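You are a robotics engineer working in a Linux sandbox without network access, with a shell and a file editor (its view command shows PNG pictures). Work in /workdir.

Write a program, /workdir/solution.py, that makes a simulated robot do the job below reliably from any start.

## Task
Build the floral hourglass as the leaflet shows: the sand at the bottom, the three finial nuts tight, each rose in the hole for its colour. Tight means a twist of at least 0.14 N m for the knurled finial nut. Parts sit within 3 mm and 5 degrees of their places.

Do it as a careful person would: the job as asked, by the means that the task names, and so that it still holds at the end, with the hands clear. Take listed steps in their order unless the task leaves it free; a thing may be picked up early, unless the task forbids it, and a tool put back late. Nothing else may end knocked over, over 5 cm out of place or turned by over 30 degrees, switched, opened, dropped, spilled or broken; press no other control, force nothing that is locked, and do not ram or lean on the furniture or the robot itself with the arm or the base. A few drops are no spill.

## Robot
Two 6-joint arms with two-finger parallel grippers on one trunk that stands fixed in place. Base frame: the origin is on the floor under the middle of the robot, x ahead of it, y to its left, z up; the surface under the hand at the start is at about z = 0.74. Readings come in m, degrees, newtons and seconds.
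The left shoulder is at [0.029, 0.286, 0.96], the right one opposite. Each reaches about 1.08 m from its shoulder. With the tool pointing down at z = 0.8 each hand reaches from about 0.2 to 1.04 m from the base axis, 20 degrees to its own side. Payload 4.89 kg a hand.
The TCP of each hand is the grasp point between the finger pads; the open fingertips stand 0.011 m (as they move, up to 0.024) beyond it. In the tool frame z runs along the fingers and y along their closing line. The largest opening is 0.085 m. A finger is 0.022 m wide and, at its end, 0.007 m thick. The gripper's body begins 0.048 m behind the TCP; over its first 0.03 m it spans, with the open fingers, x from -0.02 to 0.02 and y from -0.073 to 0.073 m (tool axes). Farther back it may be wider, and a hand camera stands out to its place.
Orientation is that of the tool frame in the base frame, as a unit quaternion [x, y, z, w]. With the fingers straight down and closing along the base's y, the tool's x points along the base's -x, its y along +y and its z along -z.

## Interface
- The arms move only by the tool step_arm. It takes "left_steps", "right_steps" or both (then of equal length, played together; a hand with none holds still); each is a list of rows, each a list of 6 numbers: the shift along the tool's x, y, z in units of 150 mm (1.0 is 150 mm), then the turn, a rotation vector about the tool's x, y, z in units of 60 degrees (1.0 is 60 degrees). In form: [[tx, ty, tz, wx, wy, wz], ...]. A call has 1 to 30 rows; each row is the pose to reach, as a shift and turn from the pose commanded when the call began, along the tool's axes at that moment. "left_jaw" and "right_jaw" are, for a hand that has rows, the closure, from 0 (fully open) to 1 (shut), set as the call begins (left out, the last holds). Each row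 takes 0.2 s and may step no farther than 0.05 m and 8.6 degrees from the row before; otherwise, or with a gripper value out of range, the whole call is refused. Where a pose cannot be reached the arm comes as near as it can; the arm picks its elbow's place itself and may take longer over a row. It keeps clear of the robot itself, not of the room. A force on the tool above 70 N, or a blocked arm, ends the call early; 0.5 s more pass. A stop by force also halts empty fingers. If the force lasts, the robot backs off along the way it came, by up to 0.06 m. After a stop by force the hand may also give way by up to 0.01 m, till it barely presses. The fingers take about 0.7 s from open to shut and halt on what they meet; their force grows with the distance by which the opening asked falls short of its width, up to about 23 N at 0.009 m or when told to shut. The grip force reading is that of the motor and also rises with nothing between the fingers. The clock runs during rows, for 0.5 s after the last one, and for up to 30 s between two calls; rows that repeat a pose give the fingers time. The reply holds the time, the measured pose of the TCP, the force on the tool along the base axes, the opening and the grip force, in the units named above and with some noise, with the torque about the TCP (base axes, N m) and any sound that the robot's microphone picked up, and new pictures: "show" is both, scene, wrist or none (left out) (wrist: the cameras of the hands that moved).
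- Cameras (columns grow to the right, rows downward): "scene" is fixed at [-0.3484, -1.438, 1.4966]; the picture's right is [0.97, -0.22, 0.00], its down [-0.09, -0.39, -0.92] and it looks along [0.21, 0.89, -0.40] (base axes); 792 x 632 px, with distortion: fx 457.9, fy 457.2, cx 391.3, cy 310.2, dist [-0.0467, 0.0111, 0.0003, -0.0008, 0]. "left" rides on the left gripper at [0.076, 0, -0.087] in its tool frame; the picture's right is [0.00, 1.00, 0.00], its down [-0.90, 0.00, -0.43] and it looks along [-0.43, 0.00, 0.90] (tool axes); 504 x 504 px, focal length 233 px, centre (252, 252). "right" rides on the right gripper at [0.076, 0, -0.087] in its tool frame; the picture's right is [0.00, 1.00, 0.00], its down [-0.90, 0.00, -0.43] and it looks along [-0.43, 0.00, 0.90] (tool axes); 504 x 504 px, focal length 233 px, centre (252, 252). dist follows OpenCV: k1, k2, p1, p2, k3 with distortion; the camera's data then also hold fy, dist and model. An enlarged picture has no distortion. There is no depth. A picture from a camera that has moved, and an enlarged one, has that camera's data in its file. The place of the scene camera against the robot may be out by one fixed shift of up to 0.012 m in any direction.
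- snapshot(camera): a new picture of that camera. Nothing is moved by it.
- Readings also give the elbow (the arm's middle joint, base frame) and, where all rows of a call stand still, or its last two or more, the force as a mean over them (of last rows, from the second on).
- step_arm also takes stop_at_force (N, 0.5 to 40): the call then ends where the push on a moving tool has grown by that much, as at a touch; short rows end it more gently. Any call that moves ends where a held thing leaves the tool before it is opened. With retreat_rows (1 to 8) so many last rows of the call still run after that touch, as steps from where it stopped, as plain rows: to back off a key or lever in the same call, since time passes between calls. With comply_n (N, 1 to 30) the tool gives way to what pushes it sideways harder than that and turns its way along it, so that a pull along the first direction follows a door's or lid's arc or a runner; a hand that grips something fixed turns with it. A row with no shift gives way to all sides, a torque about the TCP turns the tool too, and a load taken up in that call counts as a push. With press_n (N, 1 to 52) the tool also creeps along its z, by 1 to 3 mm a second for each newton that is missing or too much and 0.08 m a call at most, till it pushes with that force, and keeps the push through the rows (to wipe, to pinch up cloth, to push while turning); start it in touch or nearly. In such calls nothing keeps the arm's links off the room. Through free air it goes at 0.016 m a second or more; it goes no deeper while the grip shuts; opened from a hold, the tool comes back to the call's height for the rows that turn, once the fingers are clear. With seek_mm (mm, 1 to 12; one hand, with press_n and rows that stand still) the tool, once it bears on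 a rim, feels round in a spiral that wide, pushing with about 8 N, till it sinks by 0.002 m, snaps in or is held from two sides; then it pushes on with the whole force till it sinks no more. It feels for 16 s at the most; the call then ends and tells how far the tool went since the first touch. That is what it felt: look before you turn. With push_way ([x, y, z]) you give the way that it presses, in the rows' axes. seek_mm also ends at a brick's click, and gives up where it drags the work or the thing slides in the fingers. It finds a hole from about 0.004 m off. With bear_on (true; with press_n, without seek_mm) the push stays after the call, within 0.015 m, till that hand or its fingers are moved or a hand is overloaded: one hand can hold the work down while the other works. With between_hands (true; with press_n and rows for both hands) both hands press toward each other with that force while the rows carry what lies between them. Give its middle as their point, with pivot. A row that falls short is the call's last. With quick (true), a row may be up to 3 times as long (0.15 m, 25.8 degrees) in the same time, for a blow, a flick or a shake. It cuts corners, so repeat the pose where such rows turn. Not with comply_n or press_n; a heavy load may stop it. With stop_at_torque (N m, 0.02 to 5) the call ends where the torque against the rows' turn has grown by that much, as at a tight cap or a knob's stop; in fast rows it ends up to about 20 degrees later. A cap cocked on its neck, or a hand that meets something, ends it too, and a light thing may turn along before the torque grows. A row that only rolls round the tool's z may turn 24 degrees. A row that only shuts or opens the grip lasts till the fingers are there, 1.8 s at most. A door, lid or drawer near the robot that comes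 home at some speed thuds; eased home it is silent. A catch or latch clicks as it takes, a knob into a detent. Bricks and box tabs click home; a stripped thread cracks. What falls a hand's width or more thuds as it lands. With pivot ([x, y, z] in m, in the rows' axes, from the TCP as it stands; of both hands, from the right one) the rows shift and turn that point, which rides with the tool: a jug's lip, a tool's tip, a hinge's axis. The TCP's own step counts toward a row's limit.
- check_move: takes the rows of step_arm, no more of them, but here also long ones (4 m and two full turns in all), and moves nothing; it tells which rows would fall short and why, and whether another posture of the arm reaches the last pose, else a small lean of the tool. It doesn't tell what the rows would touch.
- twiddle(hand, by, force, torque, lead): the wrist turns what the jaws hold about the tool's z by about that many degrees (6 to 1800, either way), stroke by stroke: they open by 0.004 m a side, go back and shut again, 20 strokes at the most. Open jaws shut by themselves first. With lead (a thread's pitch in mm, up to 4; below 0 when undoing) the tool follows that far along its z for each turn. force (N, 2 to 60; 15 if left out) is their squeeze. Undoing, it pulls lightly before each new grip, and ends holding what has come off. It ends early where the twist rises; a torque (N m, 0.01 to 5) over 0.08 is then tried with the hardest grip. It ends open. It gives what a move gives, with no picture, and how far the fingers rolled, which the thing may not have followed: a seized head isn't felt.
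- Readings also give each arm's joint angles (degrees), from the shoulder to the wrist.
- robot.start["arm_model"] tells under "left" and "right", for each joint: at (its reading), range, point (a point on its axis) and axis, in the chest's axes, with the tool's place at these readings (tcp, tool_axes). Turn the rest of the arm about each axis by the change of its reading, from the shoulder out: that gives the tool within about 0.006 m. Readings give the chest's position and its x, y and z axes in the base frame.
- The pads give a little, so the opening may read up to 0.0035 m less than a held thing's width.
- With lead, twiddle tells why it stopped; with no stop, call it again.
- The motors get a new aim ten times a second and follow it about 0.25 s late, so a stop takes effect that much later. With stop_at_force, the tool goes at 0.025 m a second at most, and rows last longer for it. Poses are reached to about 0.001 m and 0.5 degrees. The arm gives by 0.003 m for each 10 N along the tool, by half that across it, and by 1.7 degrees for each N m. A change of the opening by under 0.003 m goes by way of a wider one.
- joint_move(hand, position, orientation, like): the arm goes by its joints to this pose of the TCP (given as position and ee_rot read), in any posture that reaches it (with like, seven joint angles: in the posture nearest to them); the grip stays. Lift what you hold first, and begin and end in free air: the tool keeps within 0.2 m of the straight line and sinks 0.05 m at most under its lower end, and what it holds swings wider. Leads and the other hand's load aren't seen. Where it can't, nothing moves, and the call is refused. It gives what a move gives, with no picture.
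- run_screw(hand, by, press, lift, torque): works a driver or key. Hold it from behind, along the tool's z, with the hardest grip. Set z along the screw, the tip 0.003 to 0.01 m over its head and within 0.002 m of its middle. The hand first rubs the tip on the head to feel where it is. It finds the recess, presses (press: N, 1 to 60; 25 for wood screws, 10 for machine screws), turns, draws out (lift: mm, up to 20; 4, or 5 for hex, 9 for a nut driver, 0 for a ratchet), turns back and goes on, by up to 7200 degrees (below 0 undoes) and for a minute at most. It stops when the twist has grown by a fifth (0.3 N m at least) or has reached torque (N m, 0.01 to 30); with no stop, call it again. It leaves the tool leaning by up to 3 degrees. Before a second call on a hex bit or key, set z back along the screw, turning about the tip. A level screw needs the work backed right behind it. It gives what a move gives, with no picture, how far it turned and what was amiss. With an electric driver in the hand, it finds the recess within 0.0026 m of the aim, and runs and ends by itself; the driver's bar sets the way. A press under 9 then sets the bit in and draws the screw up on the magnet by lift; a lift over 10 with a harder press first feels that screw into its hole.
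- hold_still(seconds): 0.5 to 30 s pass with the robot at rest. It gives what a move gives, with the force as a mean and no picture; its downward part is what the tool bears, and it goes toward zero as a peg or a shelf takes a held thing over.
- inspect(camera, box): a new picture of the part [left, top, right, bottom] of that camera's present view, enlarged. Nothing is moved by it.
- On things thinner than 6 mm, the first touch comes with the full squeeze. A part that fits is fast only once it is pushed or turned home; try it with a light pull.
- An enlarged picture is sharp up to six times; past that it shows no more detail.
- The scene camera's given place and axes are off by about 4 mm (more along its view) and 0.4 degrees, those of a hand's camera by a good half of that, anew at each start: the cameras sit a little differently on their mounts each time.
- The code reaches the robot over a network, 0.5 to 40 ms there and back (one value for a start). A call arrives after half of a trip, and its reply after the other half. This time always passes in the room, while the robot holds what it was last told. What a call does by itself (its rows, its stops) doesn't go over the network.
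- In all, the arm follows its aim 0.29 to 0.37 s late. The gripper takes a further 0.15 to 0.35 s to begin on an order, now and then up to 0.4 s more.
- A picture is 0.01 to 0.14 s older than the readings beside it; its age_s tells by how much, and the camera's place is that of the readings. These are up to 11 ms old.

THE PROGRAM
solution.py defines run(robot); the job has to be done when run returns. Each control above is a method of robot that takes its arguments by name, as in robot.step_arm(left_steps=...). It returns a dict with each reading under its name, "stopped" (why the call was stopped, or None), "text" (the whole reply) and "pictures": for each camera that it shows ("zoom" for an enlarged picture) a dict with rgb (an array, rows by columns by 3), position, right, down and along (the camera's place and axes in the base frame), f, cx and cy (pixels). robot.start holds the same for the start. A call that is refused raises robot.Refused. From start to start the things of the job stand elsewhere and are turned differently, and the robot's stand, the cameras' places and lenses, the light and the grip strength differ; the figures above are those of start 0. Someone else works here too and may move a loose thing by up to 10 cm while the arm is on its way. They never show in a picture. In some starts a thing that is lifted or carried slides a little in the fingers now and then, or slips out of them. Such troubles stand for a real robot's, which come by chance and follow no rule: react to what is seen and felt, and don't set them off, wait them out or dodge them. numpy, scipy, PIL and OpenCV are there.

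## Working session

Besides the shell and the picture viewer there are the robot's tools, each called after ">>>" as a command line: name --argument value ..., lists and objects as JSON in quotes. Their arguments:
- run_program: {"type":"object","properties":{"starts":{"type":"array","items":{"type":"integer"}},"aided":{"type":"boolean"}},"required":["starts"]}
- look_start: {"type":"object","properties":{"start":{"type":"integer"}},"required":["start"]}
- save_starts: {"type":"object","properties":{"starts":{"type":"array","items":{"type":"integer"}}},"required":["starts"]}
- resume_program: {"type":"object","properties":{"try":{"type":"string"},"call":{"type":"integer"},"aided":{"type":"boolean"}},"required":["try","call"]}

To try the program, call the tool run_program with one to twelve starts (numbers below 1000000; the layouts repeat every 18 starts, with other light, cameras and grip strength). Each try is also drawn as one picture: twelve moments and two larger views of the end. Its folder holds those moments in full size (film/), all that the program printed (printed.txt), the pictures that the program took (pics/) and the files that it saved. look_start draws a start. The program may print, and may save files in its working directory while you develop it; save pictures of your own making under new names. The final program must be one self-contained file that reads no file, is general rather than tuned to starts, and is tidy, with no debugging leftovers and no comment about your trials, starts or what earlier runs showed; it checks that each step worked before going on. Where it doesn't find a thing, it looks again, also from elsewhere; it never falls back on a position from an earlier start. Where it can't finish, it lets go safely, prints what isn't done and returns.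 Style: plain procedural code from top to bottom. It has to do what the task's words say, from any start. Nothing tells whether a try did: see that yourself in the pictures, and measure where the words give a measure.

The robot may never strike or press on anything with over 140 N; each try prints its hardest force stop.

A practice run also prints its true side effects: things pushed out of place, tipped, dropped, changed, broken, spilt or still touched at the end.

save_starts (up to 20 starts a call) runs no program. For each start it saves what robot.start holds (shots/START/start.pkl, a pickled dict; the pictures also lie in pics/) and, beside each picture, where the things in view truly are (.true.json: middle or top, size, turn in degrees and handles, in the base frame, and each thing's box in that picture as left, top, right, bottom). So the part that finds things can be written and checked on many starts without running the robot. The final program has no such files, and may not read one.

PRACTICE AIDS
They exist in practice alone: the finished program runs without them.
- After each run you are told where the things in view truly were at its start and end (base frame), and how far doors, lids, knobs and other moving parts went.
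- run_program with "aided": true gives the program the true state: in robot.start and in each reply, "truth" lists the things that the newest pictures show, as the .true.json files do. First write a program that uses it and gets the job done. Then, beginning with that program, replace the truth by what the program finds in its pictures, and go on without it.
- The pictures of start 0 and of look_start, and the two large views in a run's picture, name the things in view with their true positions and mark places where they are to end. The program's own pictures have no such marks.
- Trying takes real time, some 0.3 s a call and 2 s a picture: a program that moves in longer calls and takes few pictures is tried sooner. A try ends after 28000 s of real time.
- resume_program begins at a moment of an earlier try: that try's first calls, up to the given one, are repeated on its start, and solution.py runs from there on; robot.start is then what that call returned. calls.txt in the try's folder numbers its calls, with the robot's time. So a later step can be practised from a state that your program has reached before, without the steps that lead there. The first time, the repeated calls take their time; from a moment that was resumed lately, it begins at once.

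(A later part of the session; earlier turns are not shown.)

View /workdir/m.png

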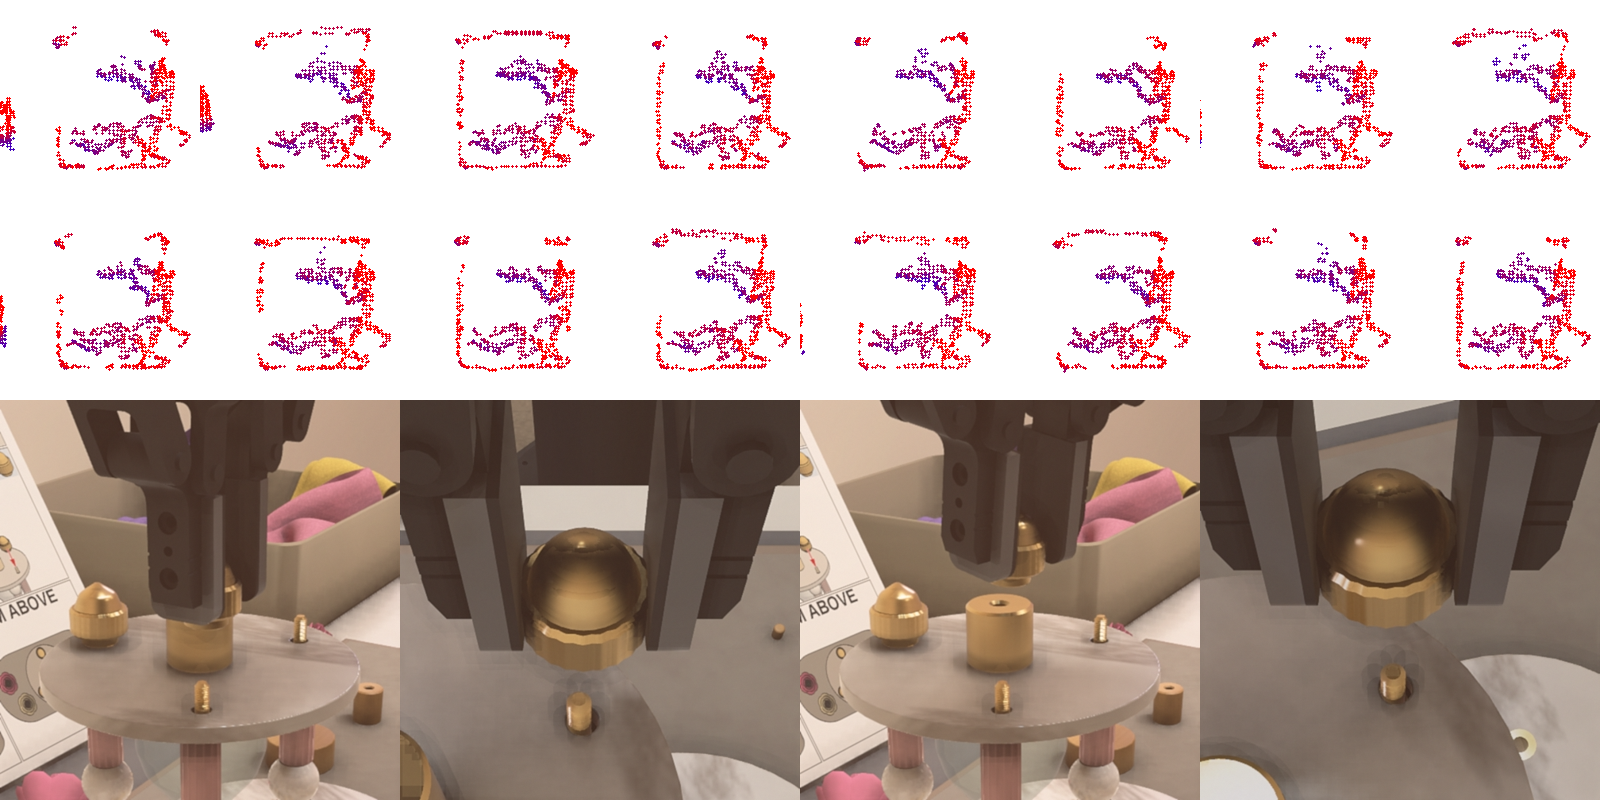

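```bash
cd /workdir && wc -l src/*.py && cat src/00_head.py src/10_geometry.py src/20_pictures.py
```

```text
  112 src/00_head.py
   88 src/10_geometry.py
  135 src/20_pictures.py
   94 src/30_base.py
  198 src/40_parts.py
  154 src/45_scene.py
  115 src/50_body.py
  167 src/60_motion.py
  125 src/70_survey.py
  164 src/80_plan.py
  256 src/85_handle.py
   74 src/90_job.py
 1682 total
"""Build the floral hourglass. Lengths are in mm, angles in degrees, forces in N."""
import functools
import itertools

import cv2
import numpy as np
from scipy import ndimage
from scipy.sparse.csgraph import connected_components
from scipy.spatial import cKDTree
from scipy.spatial.distance import cdist
from scipy.spatial.transform import Rotation

EX, EY, UP = np.eye(3)
CUBE = np.array(list(itertools.product((0, 1), repeat=3)))

# The robot.
HANDS = ("left", "right")
UPPER_ARM, FOREARM, WRIST_OFFSET, WRIST_LINK, WRIST_TO_TCP, ARM_RADIUS = 425.0, 392.0, 133.5, 100.0, 242.0, 56.0
ROLL_LIMIT = 168.0  # of the last joint
SIDE_LIMITS = (-740.0, 578.0)  # arms and hands stay between these, clear of the wall and the other table
OPEN = 85.0
GIVE = 0.3  # of the arm along the tool, in mm per N
FINGER_BOXES = 10
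APPROACH = 55.0  # the hand comes straight down onto a part from this height
RELEASE_MARGIN = 8.0  # the fingers open by this much to let go
CAMERA_AT = np.array([76.0, 0, -87])
CAMERA_AXES = np.array([[0, 1, 0], [-0.903, 0, -0.43], [-0.43, 0, 0.903]])
FOCAL = 233.0
SURVEY_BOX = (112, 0, 392, 280)
FREE_VIEW = 0.1  # slope of the rays beyond which the open fingers come into the picture

# The marble base, in its own frame.
TABLE_Z = 740.0
WORK_AREA = ((-260, -560), (280, 600))
CELL = 1.5  # of the maps of the table
BOARD_THICK, BASE_THICK = 8.5, 24.0
BASE_STRAIGHT, BASE_RADIUS, BASE_BEVEL = 75.0, 64.8, 0.6
ROD_RADIUS, ROD_TOP = 2.3, 120.0
RODS = 44.0 * np.array([[1, 0, 0], [-0.5, 0.75 ** 0.5, 0], [-0.5, -0.75 ** 0.5, 0]])
EYELETS = np.array([[18.0, 105, 0], [-30, 85, 0], [18, -105, 0], [-30, -85, 0]])
EYELET_COLOURS = ("pink", "cream", "cream", "pink")
EYELET_HOLE = 2.45

# The parts, as turned shapes: pieces of one colour, each a list of (place along the axis, radius).
STEM = [(-24.5, 0.6), (-22.5, 1.8), (-6, 1.8)]
BLOOM = [(-4, 6.5), (3, 12), (10, 16.5), (16, 19.5), (19, 17.5), (24, 6)]
ROSES = ("pink", "cream", "orange")
COUNTS = {"plate": 1, "cup": 1, "pink": 2, "orange": 1, "glass": 1, "cream": 2, "sleeve": 6, "nut": 3, "bead": 3,
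          "holder": 6, "pin": 12, "stub": 6}
JOB_KINDS = list(COUNTS)[:-3]
NAMES = {kind: kind + " rose" * (kind in ROSES) for kind in JOB_KINDS}
THREAD_LEAD = 0.8
TIGHT = 0.2  # N m, with a margin over what the job asks for
SHAPES = {
    "glass": [("magenta", [(-50.5, 21.2), (-49, 22.8), (-31.2, 23.9), (-20, 1)])],
    "cup": [("shiny", [(-5, 29), (4.3, 29), (5, 28.3)])],
    "sleeve": [("magenta", [(-22.5, 6.8), (22.5, 6.8)])],
    "bead": [("white", [(s, (10.3 ** 2 - s * s) ** 0.5) for s in np.linspace(-8.4, 8.4, 11)])],
    "plate": [("white", [(-14, 57), (-13, 58), (-9, 58), (-8, 57)]), ("shiny", [(-8, 12), (13, 12), (14, 11)])],
    "nut": [("shiny", [(-11, 7), (-7, 10.9), (1.2, 10.9), (7.1, 6.4), (11.2, 0.5)])],
    "holder": [("warm", [(-11.5, 9), (10.5, 9), (11.5, 8)])],
    "pin": [("warm", [(-6.5, 2.2), (6.5, 2.2)])],
    "stub": [("warm", [(-2, 2.0), (2, 2.0)])],
    **{rose: [(rose, BLOOM), ("stem", STEM)] for rose in ROSES},
}
# Circles on a part: (place, radius, colour within, cosine of the view to the axis beyond which it shows).
MARKS = {
    "sleeve": [(22.1, 3.1, "dark", 0.55), (-22.1, 3.1, "dark", -0.55)],
    "bead": [(8.0, 3.1, "dark", 0.5), (-8.0, 3.1, "dark", -0.5)],
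    "plate": [(13.2, 2.3, "dark", 0.7)],
    "nut": [(2.3, 8.9, "warm", 0.9), (-10.6, 2.2, "dark", -0.6)],
    "holder": [(11.0, 2.7, "dark", 0.55)],
    **dict.fromkeys(ROSES, [(-3, 8, "calyx", -0.6)]),
}
PLATE_TOP, PLATE_HOLE = -8.0, 3.3
GLASS_BODY = [(-52, 23), (-50, 25), (-25, 25), (0, 6), (25, 25), (50, 25), (52, 23)]
RESTING_TILTS = {"glass": (0, 42, 58, 90, 180), "sleeve": (0, 90), "bead": (0, 90), "nut": (0, 90, 128),
                 **dict.fromkeys(ROSES, (65, 180, 50, 80))}
SPOT_HEIGHTS = {"glass": (18, 90), "cup": (10, 19), "sleeve": (7, 24), "bead": (9, 16), "plate": (18, 30),
                "pin": (7,), "stub": (3,)}
STANDS = {"cup": 10, "plate": 12}  # these may rest on a stand of that height
ROUGHNESS = {"calyx": 1.5, **dict.fromkeys(ROSES, 2.0)}  # how far such an edge strays from the turned shape
REVERSIBLE = ("sleeve", "bead")

# Ways to hold a part, the best first: (place on its axis, how far the fingertips reach past it, width).
GRIPS = {"glass": [(38, 11, 50), (-38, 11, 50)], "cup": [(0, 5, 58)], "sleeve": [(15, 7.5, 13.6), (12, 4, 13.6), (3, 4, 13.6)],
         "bead": [(0, 5, 20.6), (0, 3.5, 20.6)], "plate": [(3, 8, 24)], "nut": [(-3, 4.7, 21.8), (-1, 3.5, 21.8)],
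         **dict.fromkeys(ROSES, [(13, 10, 39), (13, 6, 39), (-18, 7, 3.6), (-14, 3.5, 3.6)])}
STEEPEST_HOLD = {"glass": 20, "cup": 0, "plate": 0, "nut": 0}  # of the tool to the part's axis when it is fitted

# Colours, from lightness, magenta and warmth (logarithmic, against the board).
# The first rise by one or more across an edge; those named after a part are one on it and zero elsewhere.
OPPONENT = np.float32([[1 / 3, 1, 1], [1 / 3, -2, 0], [1 / 3, 1, -1]])
COLOURS = {
    "light": lambda l, m, w: l / 0.2,
    "dark": lambda l, m, w: -l / 0.3,
    "warm": lambda l, m, w: (w - m) / 0.2,
    "shiny": lambda l, m, w: l / 0.3 + (w - m) / 0.25,
    "white": lambda l, m, w: l / 0.12 + m / 0.06 - w / 0.1,
    "magenta": lambda l, m, w: np.minimum(m, 0.3) / 0.12,
    **dict.fromkeys(("stem", "calyx"), lambda l, m, w: ramp(m + 0.3 * w, -0.08, -0.18) * ramp(w, -0.15, -0.08)),
    "pink": lambda l, m, w: ramp(m, 0.25, 0.42),
    "orange": lambda l, m, w: ramp(w + m, 0.3, 0.45) * ramp(m, 0.35, 0.25) * ramp(w, 0.25, 0.35),
    "cream": lambda l, m, w: ramp(m, -0.018, -0.05) * ramp(m, -0.26, -0.18) * ramp(w, 0.26, 0.19) * ramp(w, -0.12, -0.05),
    "glass": lambda l, m, w: ramp(m, 0.1, 0.16) * ramp(m, 0.5, 0.42) * ramp(w, 0.35, 0.25),
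    "sleeve": lambda l, m, w: ramp(m, 0.05, 0.11) * ramp(m, 0.4, 0.32) * ramp(w, 0.42, 0.34),
    "bead": lambda l, m, w: ramp(np.abs(m), 0.1, 0.06) * ramp(w, 0.04, -0.03),
    **dict.fromkeys(("cup", "plate", "nut"), lambda l, m, w: ramp(w - m, 0.14, 0.3) * ramp(m + 0.14 * w, 0, -0.035)),
    **dict.fromkeys(("holder", "pin", "stub"), lambda l, m, w: ramp(w, 0.1, 0.18) * ramp(np.abs(m + 0.02), 0.1, 0.06)),
}

world = {}  # the robot, its last readings and all that has been found out about the scene
# ---------------------------------------------------------------- geometry

def vec(*values):
    return np.array(values, float)


def unit(v):
    return v / (length(v)[..., None] + 1e-12)


def length(v):
    return np.sqrt(np.einsum("...i,...i", v, v))


def cross(a, b):
    """For single vectors, where numpy's is slow."""
    return vec(a[1] * b[2] - a[2] * b[1], a[2] * b[0] - a[0] * b[2], a[0] * b[1] - a[1] * b[0])


def heading(degrees):
    """Level unit vector(s) at that angle from the base frame's x."""
    a = np.radians(degrees)
    return np.stack([np.cos(a), np.sin(a), 0 * a], -1)


def bearing(v):
    return np.degrees(np.arctan2(v[1], v[0]))


def turn(axis, degrees):
    return cv2.Rodrigues(unit(axis) * np.radians(degrees))[0]


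def turn_by(rotation_vector):
    return cv2.Rodrigues(np.asarray(rotation_vector, float))[0]


def angle(a, b):
    return np.degrees(np.arccos(np.clip(unit(a) @ unit(b), -1, 1)))


def swing(a, b):
    """The shortest rotation that takes direction a to direction b."""
    normal = cross(a, b)
    return turn(normal if length(normal) > 1e-8 else across(a)[0], angle(a, b))


def across(axis):
    """Two unit vectors square to the axis and to each other."""
    first = EX if abs(axis[0]) < 0.8 else EY
    first = unit(first - axis * (first @ axis))
    return first, cross(axis, first)


def wrap(degrees):
    return (degrees + 180) % 360 - 180


def rings(profile, centre, axis, count=48):
    """Points on the circles (place along the axis, radius) of a turned shape."""
    first, second = across(axis)
    a = np.arange(count) * 2 * np.pi / count
    spokes = np.outer(np.cos(a), first) + np.outer(np.sin(a), second)
    place, radius = np.asarray(profile, float).T[:, :, None, None]
    return (centre + place * axis + radius * spokes).reshape(-1, 3)


def grid(xs, ys, z):
    x, y = np.meshgrid(xs, ys, indexing="ij")
    return np.stack([x, y, np.full(x.shape, z)], -1).astype(float)


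def stadium(count):
    """Points and outward normals of the marble base's outline, in its own frame."""
    straight, arc = 2 * BASE_STRAIGHT, np.pi * BASE_RADIUS
    run = (np.arange(count // 2) + 0.5) * (straight + arc) / (count // 2)
    normals = heading(np.degrees(np.maximum(run - straight, 0) / BASE_RADIUS))
    points = BASE_RADIUS * normals + np.outer(np.minimum(run, straight) - BASE_STRAIGHT, EY)
    return np.vstack([points, -points]), np.vstack([normals, -normals])


def on_base(points):
    """From the marble base's frame (origin in the middle of its top) to the robot's."""
    return world["base"] + np.asarray(points, float) @ world["base_axes"].T


def from_base(points):
    return (points - world["base"]) @ world["base_axes"]
# ---------------------------------------------------------------- pictures

def make_view(picture, hand, reply):
    """A picture as lightness, magenta and warmth, with its camera and where both grippers were."""
    rgb = cv2.GaussianBlur(np.asarray(picture["rgb"], np.float32), (0, 0), 0.7)
    u, _, v = np.linalg.svd([picture["right"], picture["down"], picture["along"]])
    view = {"image": np.log(rgb + 8) @ OPPONENT, "hand": hand, "fields": {},
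            "red_clipped": (rgb[..., 0] > 249) & (rgb[..., 1] < 215),
            "given": (1000 * np.asarray(picture["position"], float), u @ v, picture["f"]),
            "middle": vec(picture["cx"], picture["cy"]) - 0.5,
            "grippers": [(*tool_pose(reply, h), 1000 * reply[h + "_finger_gap"]) for h in HANDS]}
    view["rgb"] = picture["rgb"]  #D
    return aim(view)


def tool_pose(reply, hand):
    position = 1000 * np.array(reply[hand + "_position"]) + world["mount"][hand][7:]
    return position, Rotation.from_quat(reply[hand + "_ee_rot"]).as_matrix()


def aim(view):
    """Apply the camera's measured errors (shift, turn, focal scale, the arm's own offset) to a view."""
    eye, axes, focal = view["given"]
    error = world["mount"][view["hand"]]
    view["eye"] = eye + error[:3] @ axes + error[7:]
    view["axes"] = turn_by(error[3:6]).T @ axes
    view["focal"] = focal * (1 + error[6])
    return view


def project(view, points):
    local = (points - view["eye"]) @ view["axes"].T
    return view["middle"] + view["focal"] * local[..., :2] / np.maximum(local[..., 2:], 1)


def pixels_per_mm(view, point):
    return view["focal"] / np.maximum((point - view["eye"]) @ view["axes"][2], 1)


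def rays(view, uv):
    local = (uv - view["middle"]) / view["focal"]
    return local @ view["axes"][:2] + view["axes"][2]


def in_frame(view, uv, margin=3):
    rows, columns = view["image"].shape[:2]
    return (uv > margin).all(-1) & (uv < vec(columns, rows) - 1 - margin).all(-1)


def sample(image, uv):
    """Picture values at a two-dimensional array of pixel places."""
    return cv2.remap(image, np.ascontiguousarray(uv, np.float32), None, cv2.INTER_LINEAR,
                     borderMode=cv2.BORDER_REPLICATE)


def hidden(view, points):
    """Which points have a part of a gripper between them and the camera."""
    blocked = np.zeros(len(points), bool)
    for hand, (position, axes, gap) in zip(HANDS, view["grippers"]):
        low, high = gripper_boxes(gap)
        if hand == view["hand"]:
            low, high = low[:FINGER_BOXES], high[:FINGER_BOXES]
        eye = (view["eye"] - position) @ axes
        way = ((points - position) @ axes - eye)[:, None]
        way = np.where(np.abs(way) < 1e-6, 1e-6, way)
        a, b = (low - eye) / way, (high - eye) / way
        enter, leave = np.minimum(a, b).max(-1), np.maximum(a, b).min(-1)
        blocked |= ((enter < leave) & (enter < 1) & (leave > 0)).any(-1)
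    return blocked


def ramp(x, zero, one):
    return np.clip((x - zero) / (one - zero), 0, 1)


def field(view, colour):
    """A picture that is about one higher on that colour than beside it."""
    if colour not in view["fields"]:
        light, magenta, warmth = np.moveaxis(view["image"] - world["cast"][view["hand"]], -1, 0)
        value = COLOURS[colour](light, magenta, warmth)
        if colour in ("orange", "pink", "sleeve"):
            lost = np.float32(0.18) * view["red_clipped"]
            value = np.maximum(value, COLOURS[colour](light, magenta + lost, warmth + lost))
        view["fields"][colour] = np.ascontiguousarray(value, np.float32)
    return view["fields"][colour]


def find_edges(view, points, normals, colour, reach):
    """Along each normal, the offset in pixels to the edge of that colour, and how clear it is (0 to 1)."""
    uv = project(view, points)
    steps = np.arange(-reach - 4, reach + 5)
    line = uv[:, None] + steps[:, None] * normals[:, None]
    side = normals[:, None, ::-1] * vec(1, -1)
    values = sum(sample(view["image"], line + k * side) for k in (-1, 0, 1)) / 3
    values = np.dstack([np.exp((values[..., 0] - 5) * 0.8) / 0.8, values[..., 1:] * 1.5])
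    slope = length(values[:, 4:-2] - values[:, 2:-4])
    level = sample(field(view, colour), line)
    drop = np.clip(level[:, 1:-5] - level[:, 5:-1], 0, 0.6) / 0.6
    is_peak = (slope[:, 1:-1] >= slope[:, :-2]) & (slope[:, 1:-1] > slope[:, 2:])
    clear = (slope / (slope + 0.04) * drop)[:, 1:-1] * is_peak
    best = np.argmax(clear * np.exp(-0.5 * (steps[4:-4] / reach) ** 2), 1)
    rows = np.arange(len(uv))
    before, peak, after = (slope[rows, best + k] for k in range(3))
    offset = best - reach + np.clip(0.5 * (after - before) / np.maximum(2 * peak - before - after, 1e-6), -1, 1)
    return offset, clear[rows, best] * in_frame(view, uv + offset[:, None] * normals)


def pull_directions(view, points, normals):
    """How each point's picture moves along its normal (pixels) when the point moves (mm)."""
    local = (points - view["eye"]) @ view["axes"].T
    depth = local[:, 2:]
    inward = -(normals * local[:, :2]).sum(1, keepdims=True) / depth
    return view["focal"] / depth * np.hstack([normals, inward]) @ view["axes"]


def outline(view, corners, count):
    """Evenly spaced points on the silhouette of a convex body, with their outward normals in the picture."""
    uv = project(view, corners)
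    order = cv2.convexHull(uv.astype(np.float32), returnPoints=False)[:, 0]
    order = np.append(order, order[0])
    sides = np.diff(uv[order], axis=0)
    run = np.append(0, np.cumsum(length(sides) + 1e-9))
    at = (np.arange(count) + 0.5) * run[-1] / count
    k = np.searchsorted(run, at) - 1
    share = ((at - run[k]) / (run[k + 1] - run[k]))[:, None]
    points = corners[order[k]] * (1 - share) + corners[order[k + 1]] * share
    return points, unit(sides[k, ::-1] * vec(1, -1))


def visible(view, edges):
    """Of edges (points, normals, colour), the stretches inside the picture and not behind a gripper."""
    points = np.vstack([edge[0] for edge in edges])
    keep = in_frame(view, project(view, points), 6) & ~hidden(view, points)
    keeps = np.split(keep, np.cumsum([len(edge[0]) for edge in edges]))
    return [(p[k], n[k], colour) for (p, n, colour), k in zip(edges, keeps) if k.any()]
```

```bash
cd /workdir && cat src/30_base.py src/40_parts.py
```

```text
# ---------------------------------------------------------------- the marble base and the cameras' errors

def flatten(view, image, plane):
    """The picture laid onto a grid of points, and where it holds."""
    uv = project(view, plane)
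    return sample(image, uv), in_frame(view, uv) & (uv[..., 1] < view["middle"][1] + FREE_VIEW * view["focal"])


def spot_base(views):
    """Find the bright oblong outline of the base anywhere on the table."""
    cell = 3.0
    plane = grid(np.arange(200, 1050, cell), np.arange(-600, 600, cell), TABLE_Z + BOARD_THICK + BASE_THICK)
    slopes, count = np.zeros((2, *plane.shape[:2]), np.float32), 0
    for view in views:
        light, valid = flatten(view, field(view, "light"), plane)
        slope = np.array(np.gradient(cv2.GaussianBlur(light, (0, 0), 1.2)))
        slopes += valid * slope / (np.hypot(*slope) + 0.02)
        count = count + valid
    slopes /= np.maximum(count, 1)
    points, normals = stadium(200)
    best = 0.45
    for yaw in range(-90, 90, 3):
        axes = turn(UP, yaw)
        i, j = np.round(points @ axes.T / cell).astype(int).T[:2] + 50
        score = 0
        for k in range(2):
            kernel = np.zeros((101, 101), np.float32)
            np.add.at(kernel, (i, j), -(normals @ axes.T)[:, k] / len(points))
            score = score + cv2.filter2D(slopes[k], -1, kernel, borderType=cv2.BORDER_CONSTANT)
        if score.max() > best:
            best = score.max()
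            world["base"], world["base_axes"] = plane.reshape(-1, 3)[score.argmax()], axes
    log("base", best, world.get("base"))  #D
    return best > 0.45


def measure_cast(views):
    """Each camera's colour cast, from the board round the base."""
    points, normals = stadium(100)
    around = on_base(points + vec(22, 30, 38)[:, None, None] * normals - BASE_THICK * UP)
    for hand in HANDS:
        found = [flatten(view, view["image"], around) for view in views if view["hand"] == hand]
        values = np.vstack([value[valid] for value, valid in found])
        if len(values):
            world["cast"][hand] = np.median(values, 0)


def base_edges(view, fine):
    """The base's edges as a view should show them: (points, normals, colour) for each."""
    edges = [(*outline(view, on_base(stadium(160)[0] - BASE_BEVEL * UP), 120), "light")]
    if fine:
        for eyelet in EYELETS:
            edges.append((*outline(view, on_base(rings([(0, EYELET_HOLE)], eyelet, UP)), 16), "dark"))
        for rod in RODS:
            points, normals = outline(view, on_base(rings([(0, ROD_RADIUS), (ROD_TOP, ROD_RADIUS)], rod, UP)), 60)
            height = from_base(points)[:, 2]
            keep = (height > 10) & (height < ROD_TOP - 10)
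            edges.append((points[keep], normals[keep], "warm"))
    return visible(view, edges)


def calibrate(views):
    """Fit the base's place and both cameras' mounting errors to the base's edges; the share that agrees."""
    spread = np.r_[[50, 50, 2, 1], [2, 2, 4, 0.005, 0.005, 0.005, 0.003, 0.5, 0.5, 0.5] * 2]
    start = world["base"].copy()
    for reach in (20, 14, 8, 6, 4, 3, 2, 2, 2):
        state = np.r_[world["base"] - start, 0, world["mount"]["left"], world["mount"]["right"]]
        normal_matrix, pull, agree = np.diag(spread ** -2.0), -state / spread ** 2, []
        for view in views:
            for points, normals, colour in base_edges(view, reach < 8):
                offset, clear = find_edges(view, points, normals, colour, reach)
                way = pull_directions(view, points, normals)
                first = 4 + 10 * HANDS.index(view["hand"])
                rows = np.zeros((len(points), 24))
                rows[:, :3] = way
                rows[:, 3] = np.cross(points - world["base"], way)[:, 2]
                rows[:, first:first + 3] = -way @ view["axes"].T
                rows[:, first + 3:first + 6] = -np.cross(points - view["eye"], way) @ view["axes"].T
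                rows[:, first + 6] = ((project(view, points) - view["middle"]) * normals).sum(1)
                rows[:, first + 7:first + 10] = -way
                weight = clear / (1 + (offset / (0.25 * reach)) ** 2) ** 2 / (0.25 * reach) ** 2
                normal_matrix += rows.T @ (rows * weight[:, None])
                pull += rows.T @ (offset * weight)
                if colour != "light":
                    agree.extend((clear > 0.2) & (np.abs(offset) < 1.2))
        step = np.linalg.solve(normal_matrix, pull)
        world["base"] = world["base"] + step[:3]
        world["base_axes"] = turn_by(step[3] * UP) @ world["base_axes"]
        for k, hand in enumerate(HANDS):
            world["mount"][hand] = world["mount"][hand] + step[4 + 10 * k:14 + 10 * k]
        for view in views:
            aim(view)
    log("calibrated", np.mean(agree), world["base"], bearing(world["base_axes"][:, 0]), [world["mount"][h] * [1, 1, 1, 57, 57, 57, 100, 1, 1, 1] for h in HANDS])  #D
    return np.mean(agree)
# ---------------------------------------------------------------- fitting a part to pictures

def make_part(kind, centre, tilt=0, side=0):
    """A part whose axis (the last of its axes) leans by `tilt` toward the bearing `side`."""
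    return {"kind": kind, "centre": centre, "axes": turn(UP, side) @ turn(EY, tilt)}


def axis_of(part):
    return part["axes"][:, 2]


def body(kind):
    """The profile of all of a part that can be touched."""
    return GLASS_BODY if kind == "glass" else sum(sorted(profile for _, profile in SHAPES[kind]), [])


def hull_points(part):
    return rings(body(part["kind"]), part["centre"], axis_of(part), 24)


def outside_of(view, edge, front):
    """The stretch of an edge that a view shows outside another, closed one."""
    points, normals, colour = edge
    keep = ((project(view, points)[:, None] - project(view, front[0])) * front[1]).sum(-1).max(1) > 0
    return points[keep], normals[keep], colour


def part_edges(view, part, count=40):
    """The edges that a view should show of a part: (points, normals, colour) for each."""
    kind, centre, axis = part["kind"], part["centre"], axis_of(part)
    facing = unit(view["eye"] - centre) @ axis
    pieces = sorted(SHAPES[kind], key=lambda piece: -facing * piece[1][0][0])
    edges = [(*outline(view, rings(profile, centre, axis), count), colour) for colour, profile in pieces]
    edges[1:] = [outside_of(view, edge, edges[0]) for edge in edges[1:]]
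    marks = [(*outline(view, rings([(place, radius)], centre, axis), count // 2), colour)
             for place, radius, colour, limit in MARKS.get(kind, ()) if facing / limit > 1]
    if kind in ROSES:
        for k, edge in enumerate(edges):
            points, normals, colour = outside_of(view, edge, marks[0]) if marks else edge
            place = (points - centre) @ axis
            keep = place < -9 if colour == "stem" else place > -3
            edges[k] = points[keep], normals[keep], colour
    if part.get("holes"):
        for rod in RODS:
            hole = rings([(PLATE_TOP, PLATE_HOLE)], centre + part["axes"] @ rod, axis)
            marks.append((*outline(view, hole, count // 2), "dark"))
    return visible(view, edges + marks)


def agreement(views, part, shifts, band):
    """How well the views show the part (1 at best) at each shift: its colour just inside its edges, not outside."""
    scores = []
    for view in views:
        edges = part_edges(view, part)
        count = sum(len(edge[0]) for edge in edges)
        if count < 12:
            continue
        scale = pixels_per_mm(view, part["centre"])
        moved = (project(view, part["centre"] + shifts) - project(view, part["centre"]))[:, None]
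        total = 0
        for points, normals, colour in edges:
            width = min(band, 1.8) if colour in ("stem", "dark") else max(band, 1.5 * ROUGHNESS.get(colour, 0))
            uv, out = project(view, points) + moved, normals * max(width * scale, 1.8)
            drop = sample(field(view, colour), uv - out) - sample(field(view, colour), uv + out)
            total = total + np.clip(drop, -1, 1).sum(1)
        scores.append(total / (count + 8))
    return np.mean(scores, 0) if scores else np.zeros(len(shifts))


def refine(views, part, reach, place_spread=(5, 5, 5), turn_spread=(10, 10, 10), frame=np.eye(3)):
    """Move a part onto the edges in the views. The spreads say how far it may be off along and about `frame`."""
    stiffness = np.zeros((6, 6))
    stiffness[:3, :3] = frame @ np.diag(np.asarray(place_spread, float) ** -2) @ frame.T
    stiffness[3:, 3:] = frame @ np.diag(np.radians(turn_spread) ** -2) @ frame.T
    total = np.zeros(6)
    for span in np.geomspace(reach, 0.6, 6):
        normal_matrix, pull = stiffness.copy(), -stiffness @ total
        for view in views:
            scale = pixels_per_mm(view, part["centre"])
            for points, normals, colour in part_edges(view, part, 60):
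                pixels = int(max(2, scale * max(span, 1.5 * ROUGHNESS.get(colour, 0))) + 0.5)
                offset, clear = find_edges(view, points, normals, colour, pixels)
                way = pull_directions(view, points, normals)
                rows = np.hstack([way, np.cross(points - part["centre"], way)])
                weight = clear / (1 + (offset / (0.6 * pixels)) ** 2) ** 2 / (0.6 * pixels) ** 2
                normal_matrix += rows.T @ (rows * weight[:, None])
                pull += rows.T @ (offset * weight)
        step = np.linalg.solve(normal_matrix, pull)
        total += step
        part = dict(part, centre=part["centre"] + step[:3], axes=turn_by(step[3:]) @ part["axes"])
    return dict(part, score=quality(views, part))


def quality(views, part):
    """How sure it is that the part is there (1 at best): clear edges right on its outline and its colour within."""
    scores = []
    for view in views:
        scale, hits = pixels_per_mm(view, part["centre"]), []
        for points, normals, colour in part_edges(view, part):
            slack = 0.9 + scale * ROUGHNESS.get(colour, 0.35)
            offset, clear = find_edges(view, points, normals, colour, int(1.5 * slack + 1))
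            hits.extend(ramp(clear, 0.1, 0.4) / (1 + (offset / slack) ** 4))
        if len(hits) >= 12:
            profile = coloured_piece(part["kind"])
            rim = outline(view, rings(profile, part["centre"], axis_of(part)), 20)[0]
            inside = np.vstack([rim + share * (rim.mean(0) - rim) for share in (0.3, 0.5)])
            inside = inside[in_frame(view, project(view, inside)) & ~hidden(view, inside)]
            colour = sample(field(view, part["kind"]), project(view, inside)[None]).mean() if len(inside) > 3 else 0.4
            scores.append(np.sum(hits) / (len(hits) + 3) * ramp(colour, 0.1, 0.5))
    return float(np.average(sorted(scores), weights=np.linspace(1, 2, len(scores)))) if scores else 0.0


def coloured_piece(kind):
    return SHAPES[kind][-1 if kind == "plate" else 0][1]


def shift_grid(reach, step, heights=(0,)):
    run = np.arange(-reach, reach + step / 2, step)
    return np.vstack([grid(run, run, z).reshape(-1, 3) for z in heights])


def best_guess(views, guesses, shifts, band):
    """Of several guesses at a part, each at all shifts, the one that the views show best."""
    scores = np.array([agreement(views, guess, shifts, band) for guess in guesses])
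    k, j = np.unravel_index(scores.argmax(), scores.shape)
    return dict(guesses[k], centre=guesses[k]["centre"] + shifts[j], score=scores[k, j])


def turn_to_holes(views, plate):
    """Turn the plate about its axis until its three holes are where the views show them."""
    guesses = [dict(plate, holes=True, axes=plate["axes"] @ turn(UP, a)) for a in range(-60, 60, 3)]
    return refine(views, best_guess(views, guesses, np.zeros((1, 3)), 2), 2, turn_spread=(0.3, 0.3, 10))


def fit_resting(views, kind, spot):
    """The best fit of a part that rests with the middle of its coloured piece near a spot, or None."""
    views = [view for view in views if in_frame(view, project(view, spot), 10) and not hidden(view, spot[None])[0]]
    if len(views) < 2:
        return None
    views = sorted(views, key=lambda view: angle(view["eye"] - spot, UP))[:6]
    middle = np.mean(coloured_piece(kind), 0)[0]
    shifts = shift_grid(12, 2, (-4, 0, 4, 10) if kind in ("cup", "plate") else (-4, 0, 4))
    fits = []
    for tilt in RESTING_TILTS.get(kind, (0,)):
        guesses = []
        for side in range(0, 180 if kind in REVERSIBLE else 360, 15) if tilt % 180 else (0,):
            guess = make_part(kind, spot, tilt, side)
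            lift = ground(spot[None])[0] - hull_points(guess)[:, 2].min()
            guesses.append(dict(guess, centre=spot - middle * axis_of(guess) * vec(1, 1, 0) + lift * UP))
        guess = best_guess(views[:4], guesses, shifts, 2.2)
        if guess["score"] > 0.25:
            fit = refine(views, guess, 4, turn_spread=(10, 10, 10) if tilt % 180 else (0.3, 0.3, 1))
            fits.append(as_resting(turn_to_holes(views, fit) if kind == "plate" else fit))
    return max(fits, key=lambda fit: fit["score"], default=None)


def floating(part):
    """How far a part floats over the ground or its stand (below zero: sinks in), with some slack at edges."""
    points = hull_points(part)
    outward = 3 * unit((points - part["centre"]) * vec(1, 1, 0))
    heights = [(points[:, 2] - ground(points + k * outward)).min() for k in (-1, 1)]
    return min(max(heights), 0) + max(min(heights) - STANDS.get(part["kind"], 0), 0)


def as_resting(part):
    """Mark a fit down where it floats over the ground or sinks into it, and a little where it lies askew."""
    askew = part["kind"] in ("bead", "nut") and abs(axis_of(part)[2]) < 0.95
    return dict(part, score=part["score"] * (1 - 0.5 * ramp(abs(floating(part)), 2.5, 10)) - 0.08 * askew)


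def likely_spots(views, kind, plane):
    """Places over a grid of ground points where the views agree on a part's look, the likeliest first."""
    radius = np.max(coloured_piece(kind), 0)[1] / CELL
    best = 0
    for height in SPOT_HEIGHTS.get(kind, (12,)):
        total, count = 0, 0
        for view in views:
            value, valid = flatten(view, field(view, kind), plane + height * UP)
            if kind == "bead":
                light = flatten(view, field(view, "light"), plane + height * UP)[0]
                spot = roundness(-light / 1.5, 0, 5 / CELL) if height > 12 else roundness(light, 0.6 * radius, 1.2 * radius)
                value = spot * ramp(cv2.blur(value, (9, 9)), 0.2, 0.5)
            total, count = total + value * valid, count + valid
        best = np.maximum(best, total / np.maximum(count, 2))
    best = cv2.GaussianBlur(best, (0, 0), 0.5 if kind == "bead" else radius / 2.5)
    peaks = (best == ndimage.maximum_filter(best, int(max(1.5 * radius, 7)) | 1)) & (best > 0.35)
    labels, count = ndimage.label(peaks)
    cells = [tuple(np.round(cell).astype(int)) for cell in ndimage.center_of_mass(peaks, labels, range(1, count + 1))]
    return [plane[cell] + 12 * UP for cell in sorted(cells, key=lambda cell: -best[cell])]


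def roundness(image, inner, outer):
    """For each pixel, whether the picture is higher at the inner radius than at the outer on all sides (1 if so)."""
    drops = []
    for x, y, _ in heading(np.arange(0, 360, 45.0)):
        inside, outside = (np.roll(image, (round(x * r), round(y * r)), (0, 1)) for r in (inner, outer))
        drops.append(np.clip(inside - outside, 0, 1))
    return (np.min(drops, 0) + np.mean(drops, 0) ** 3) / 2
```

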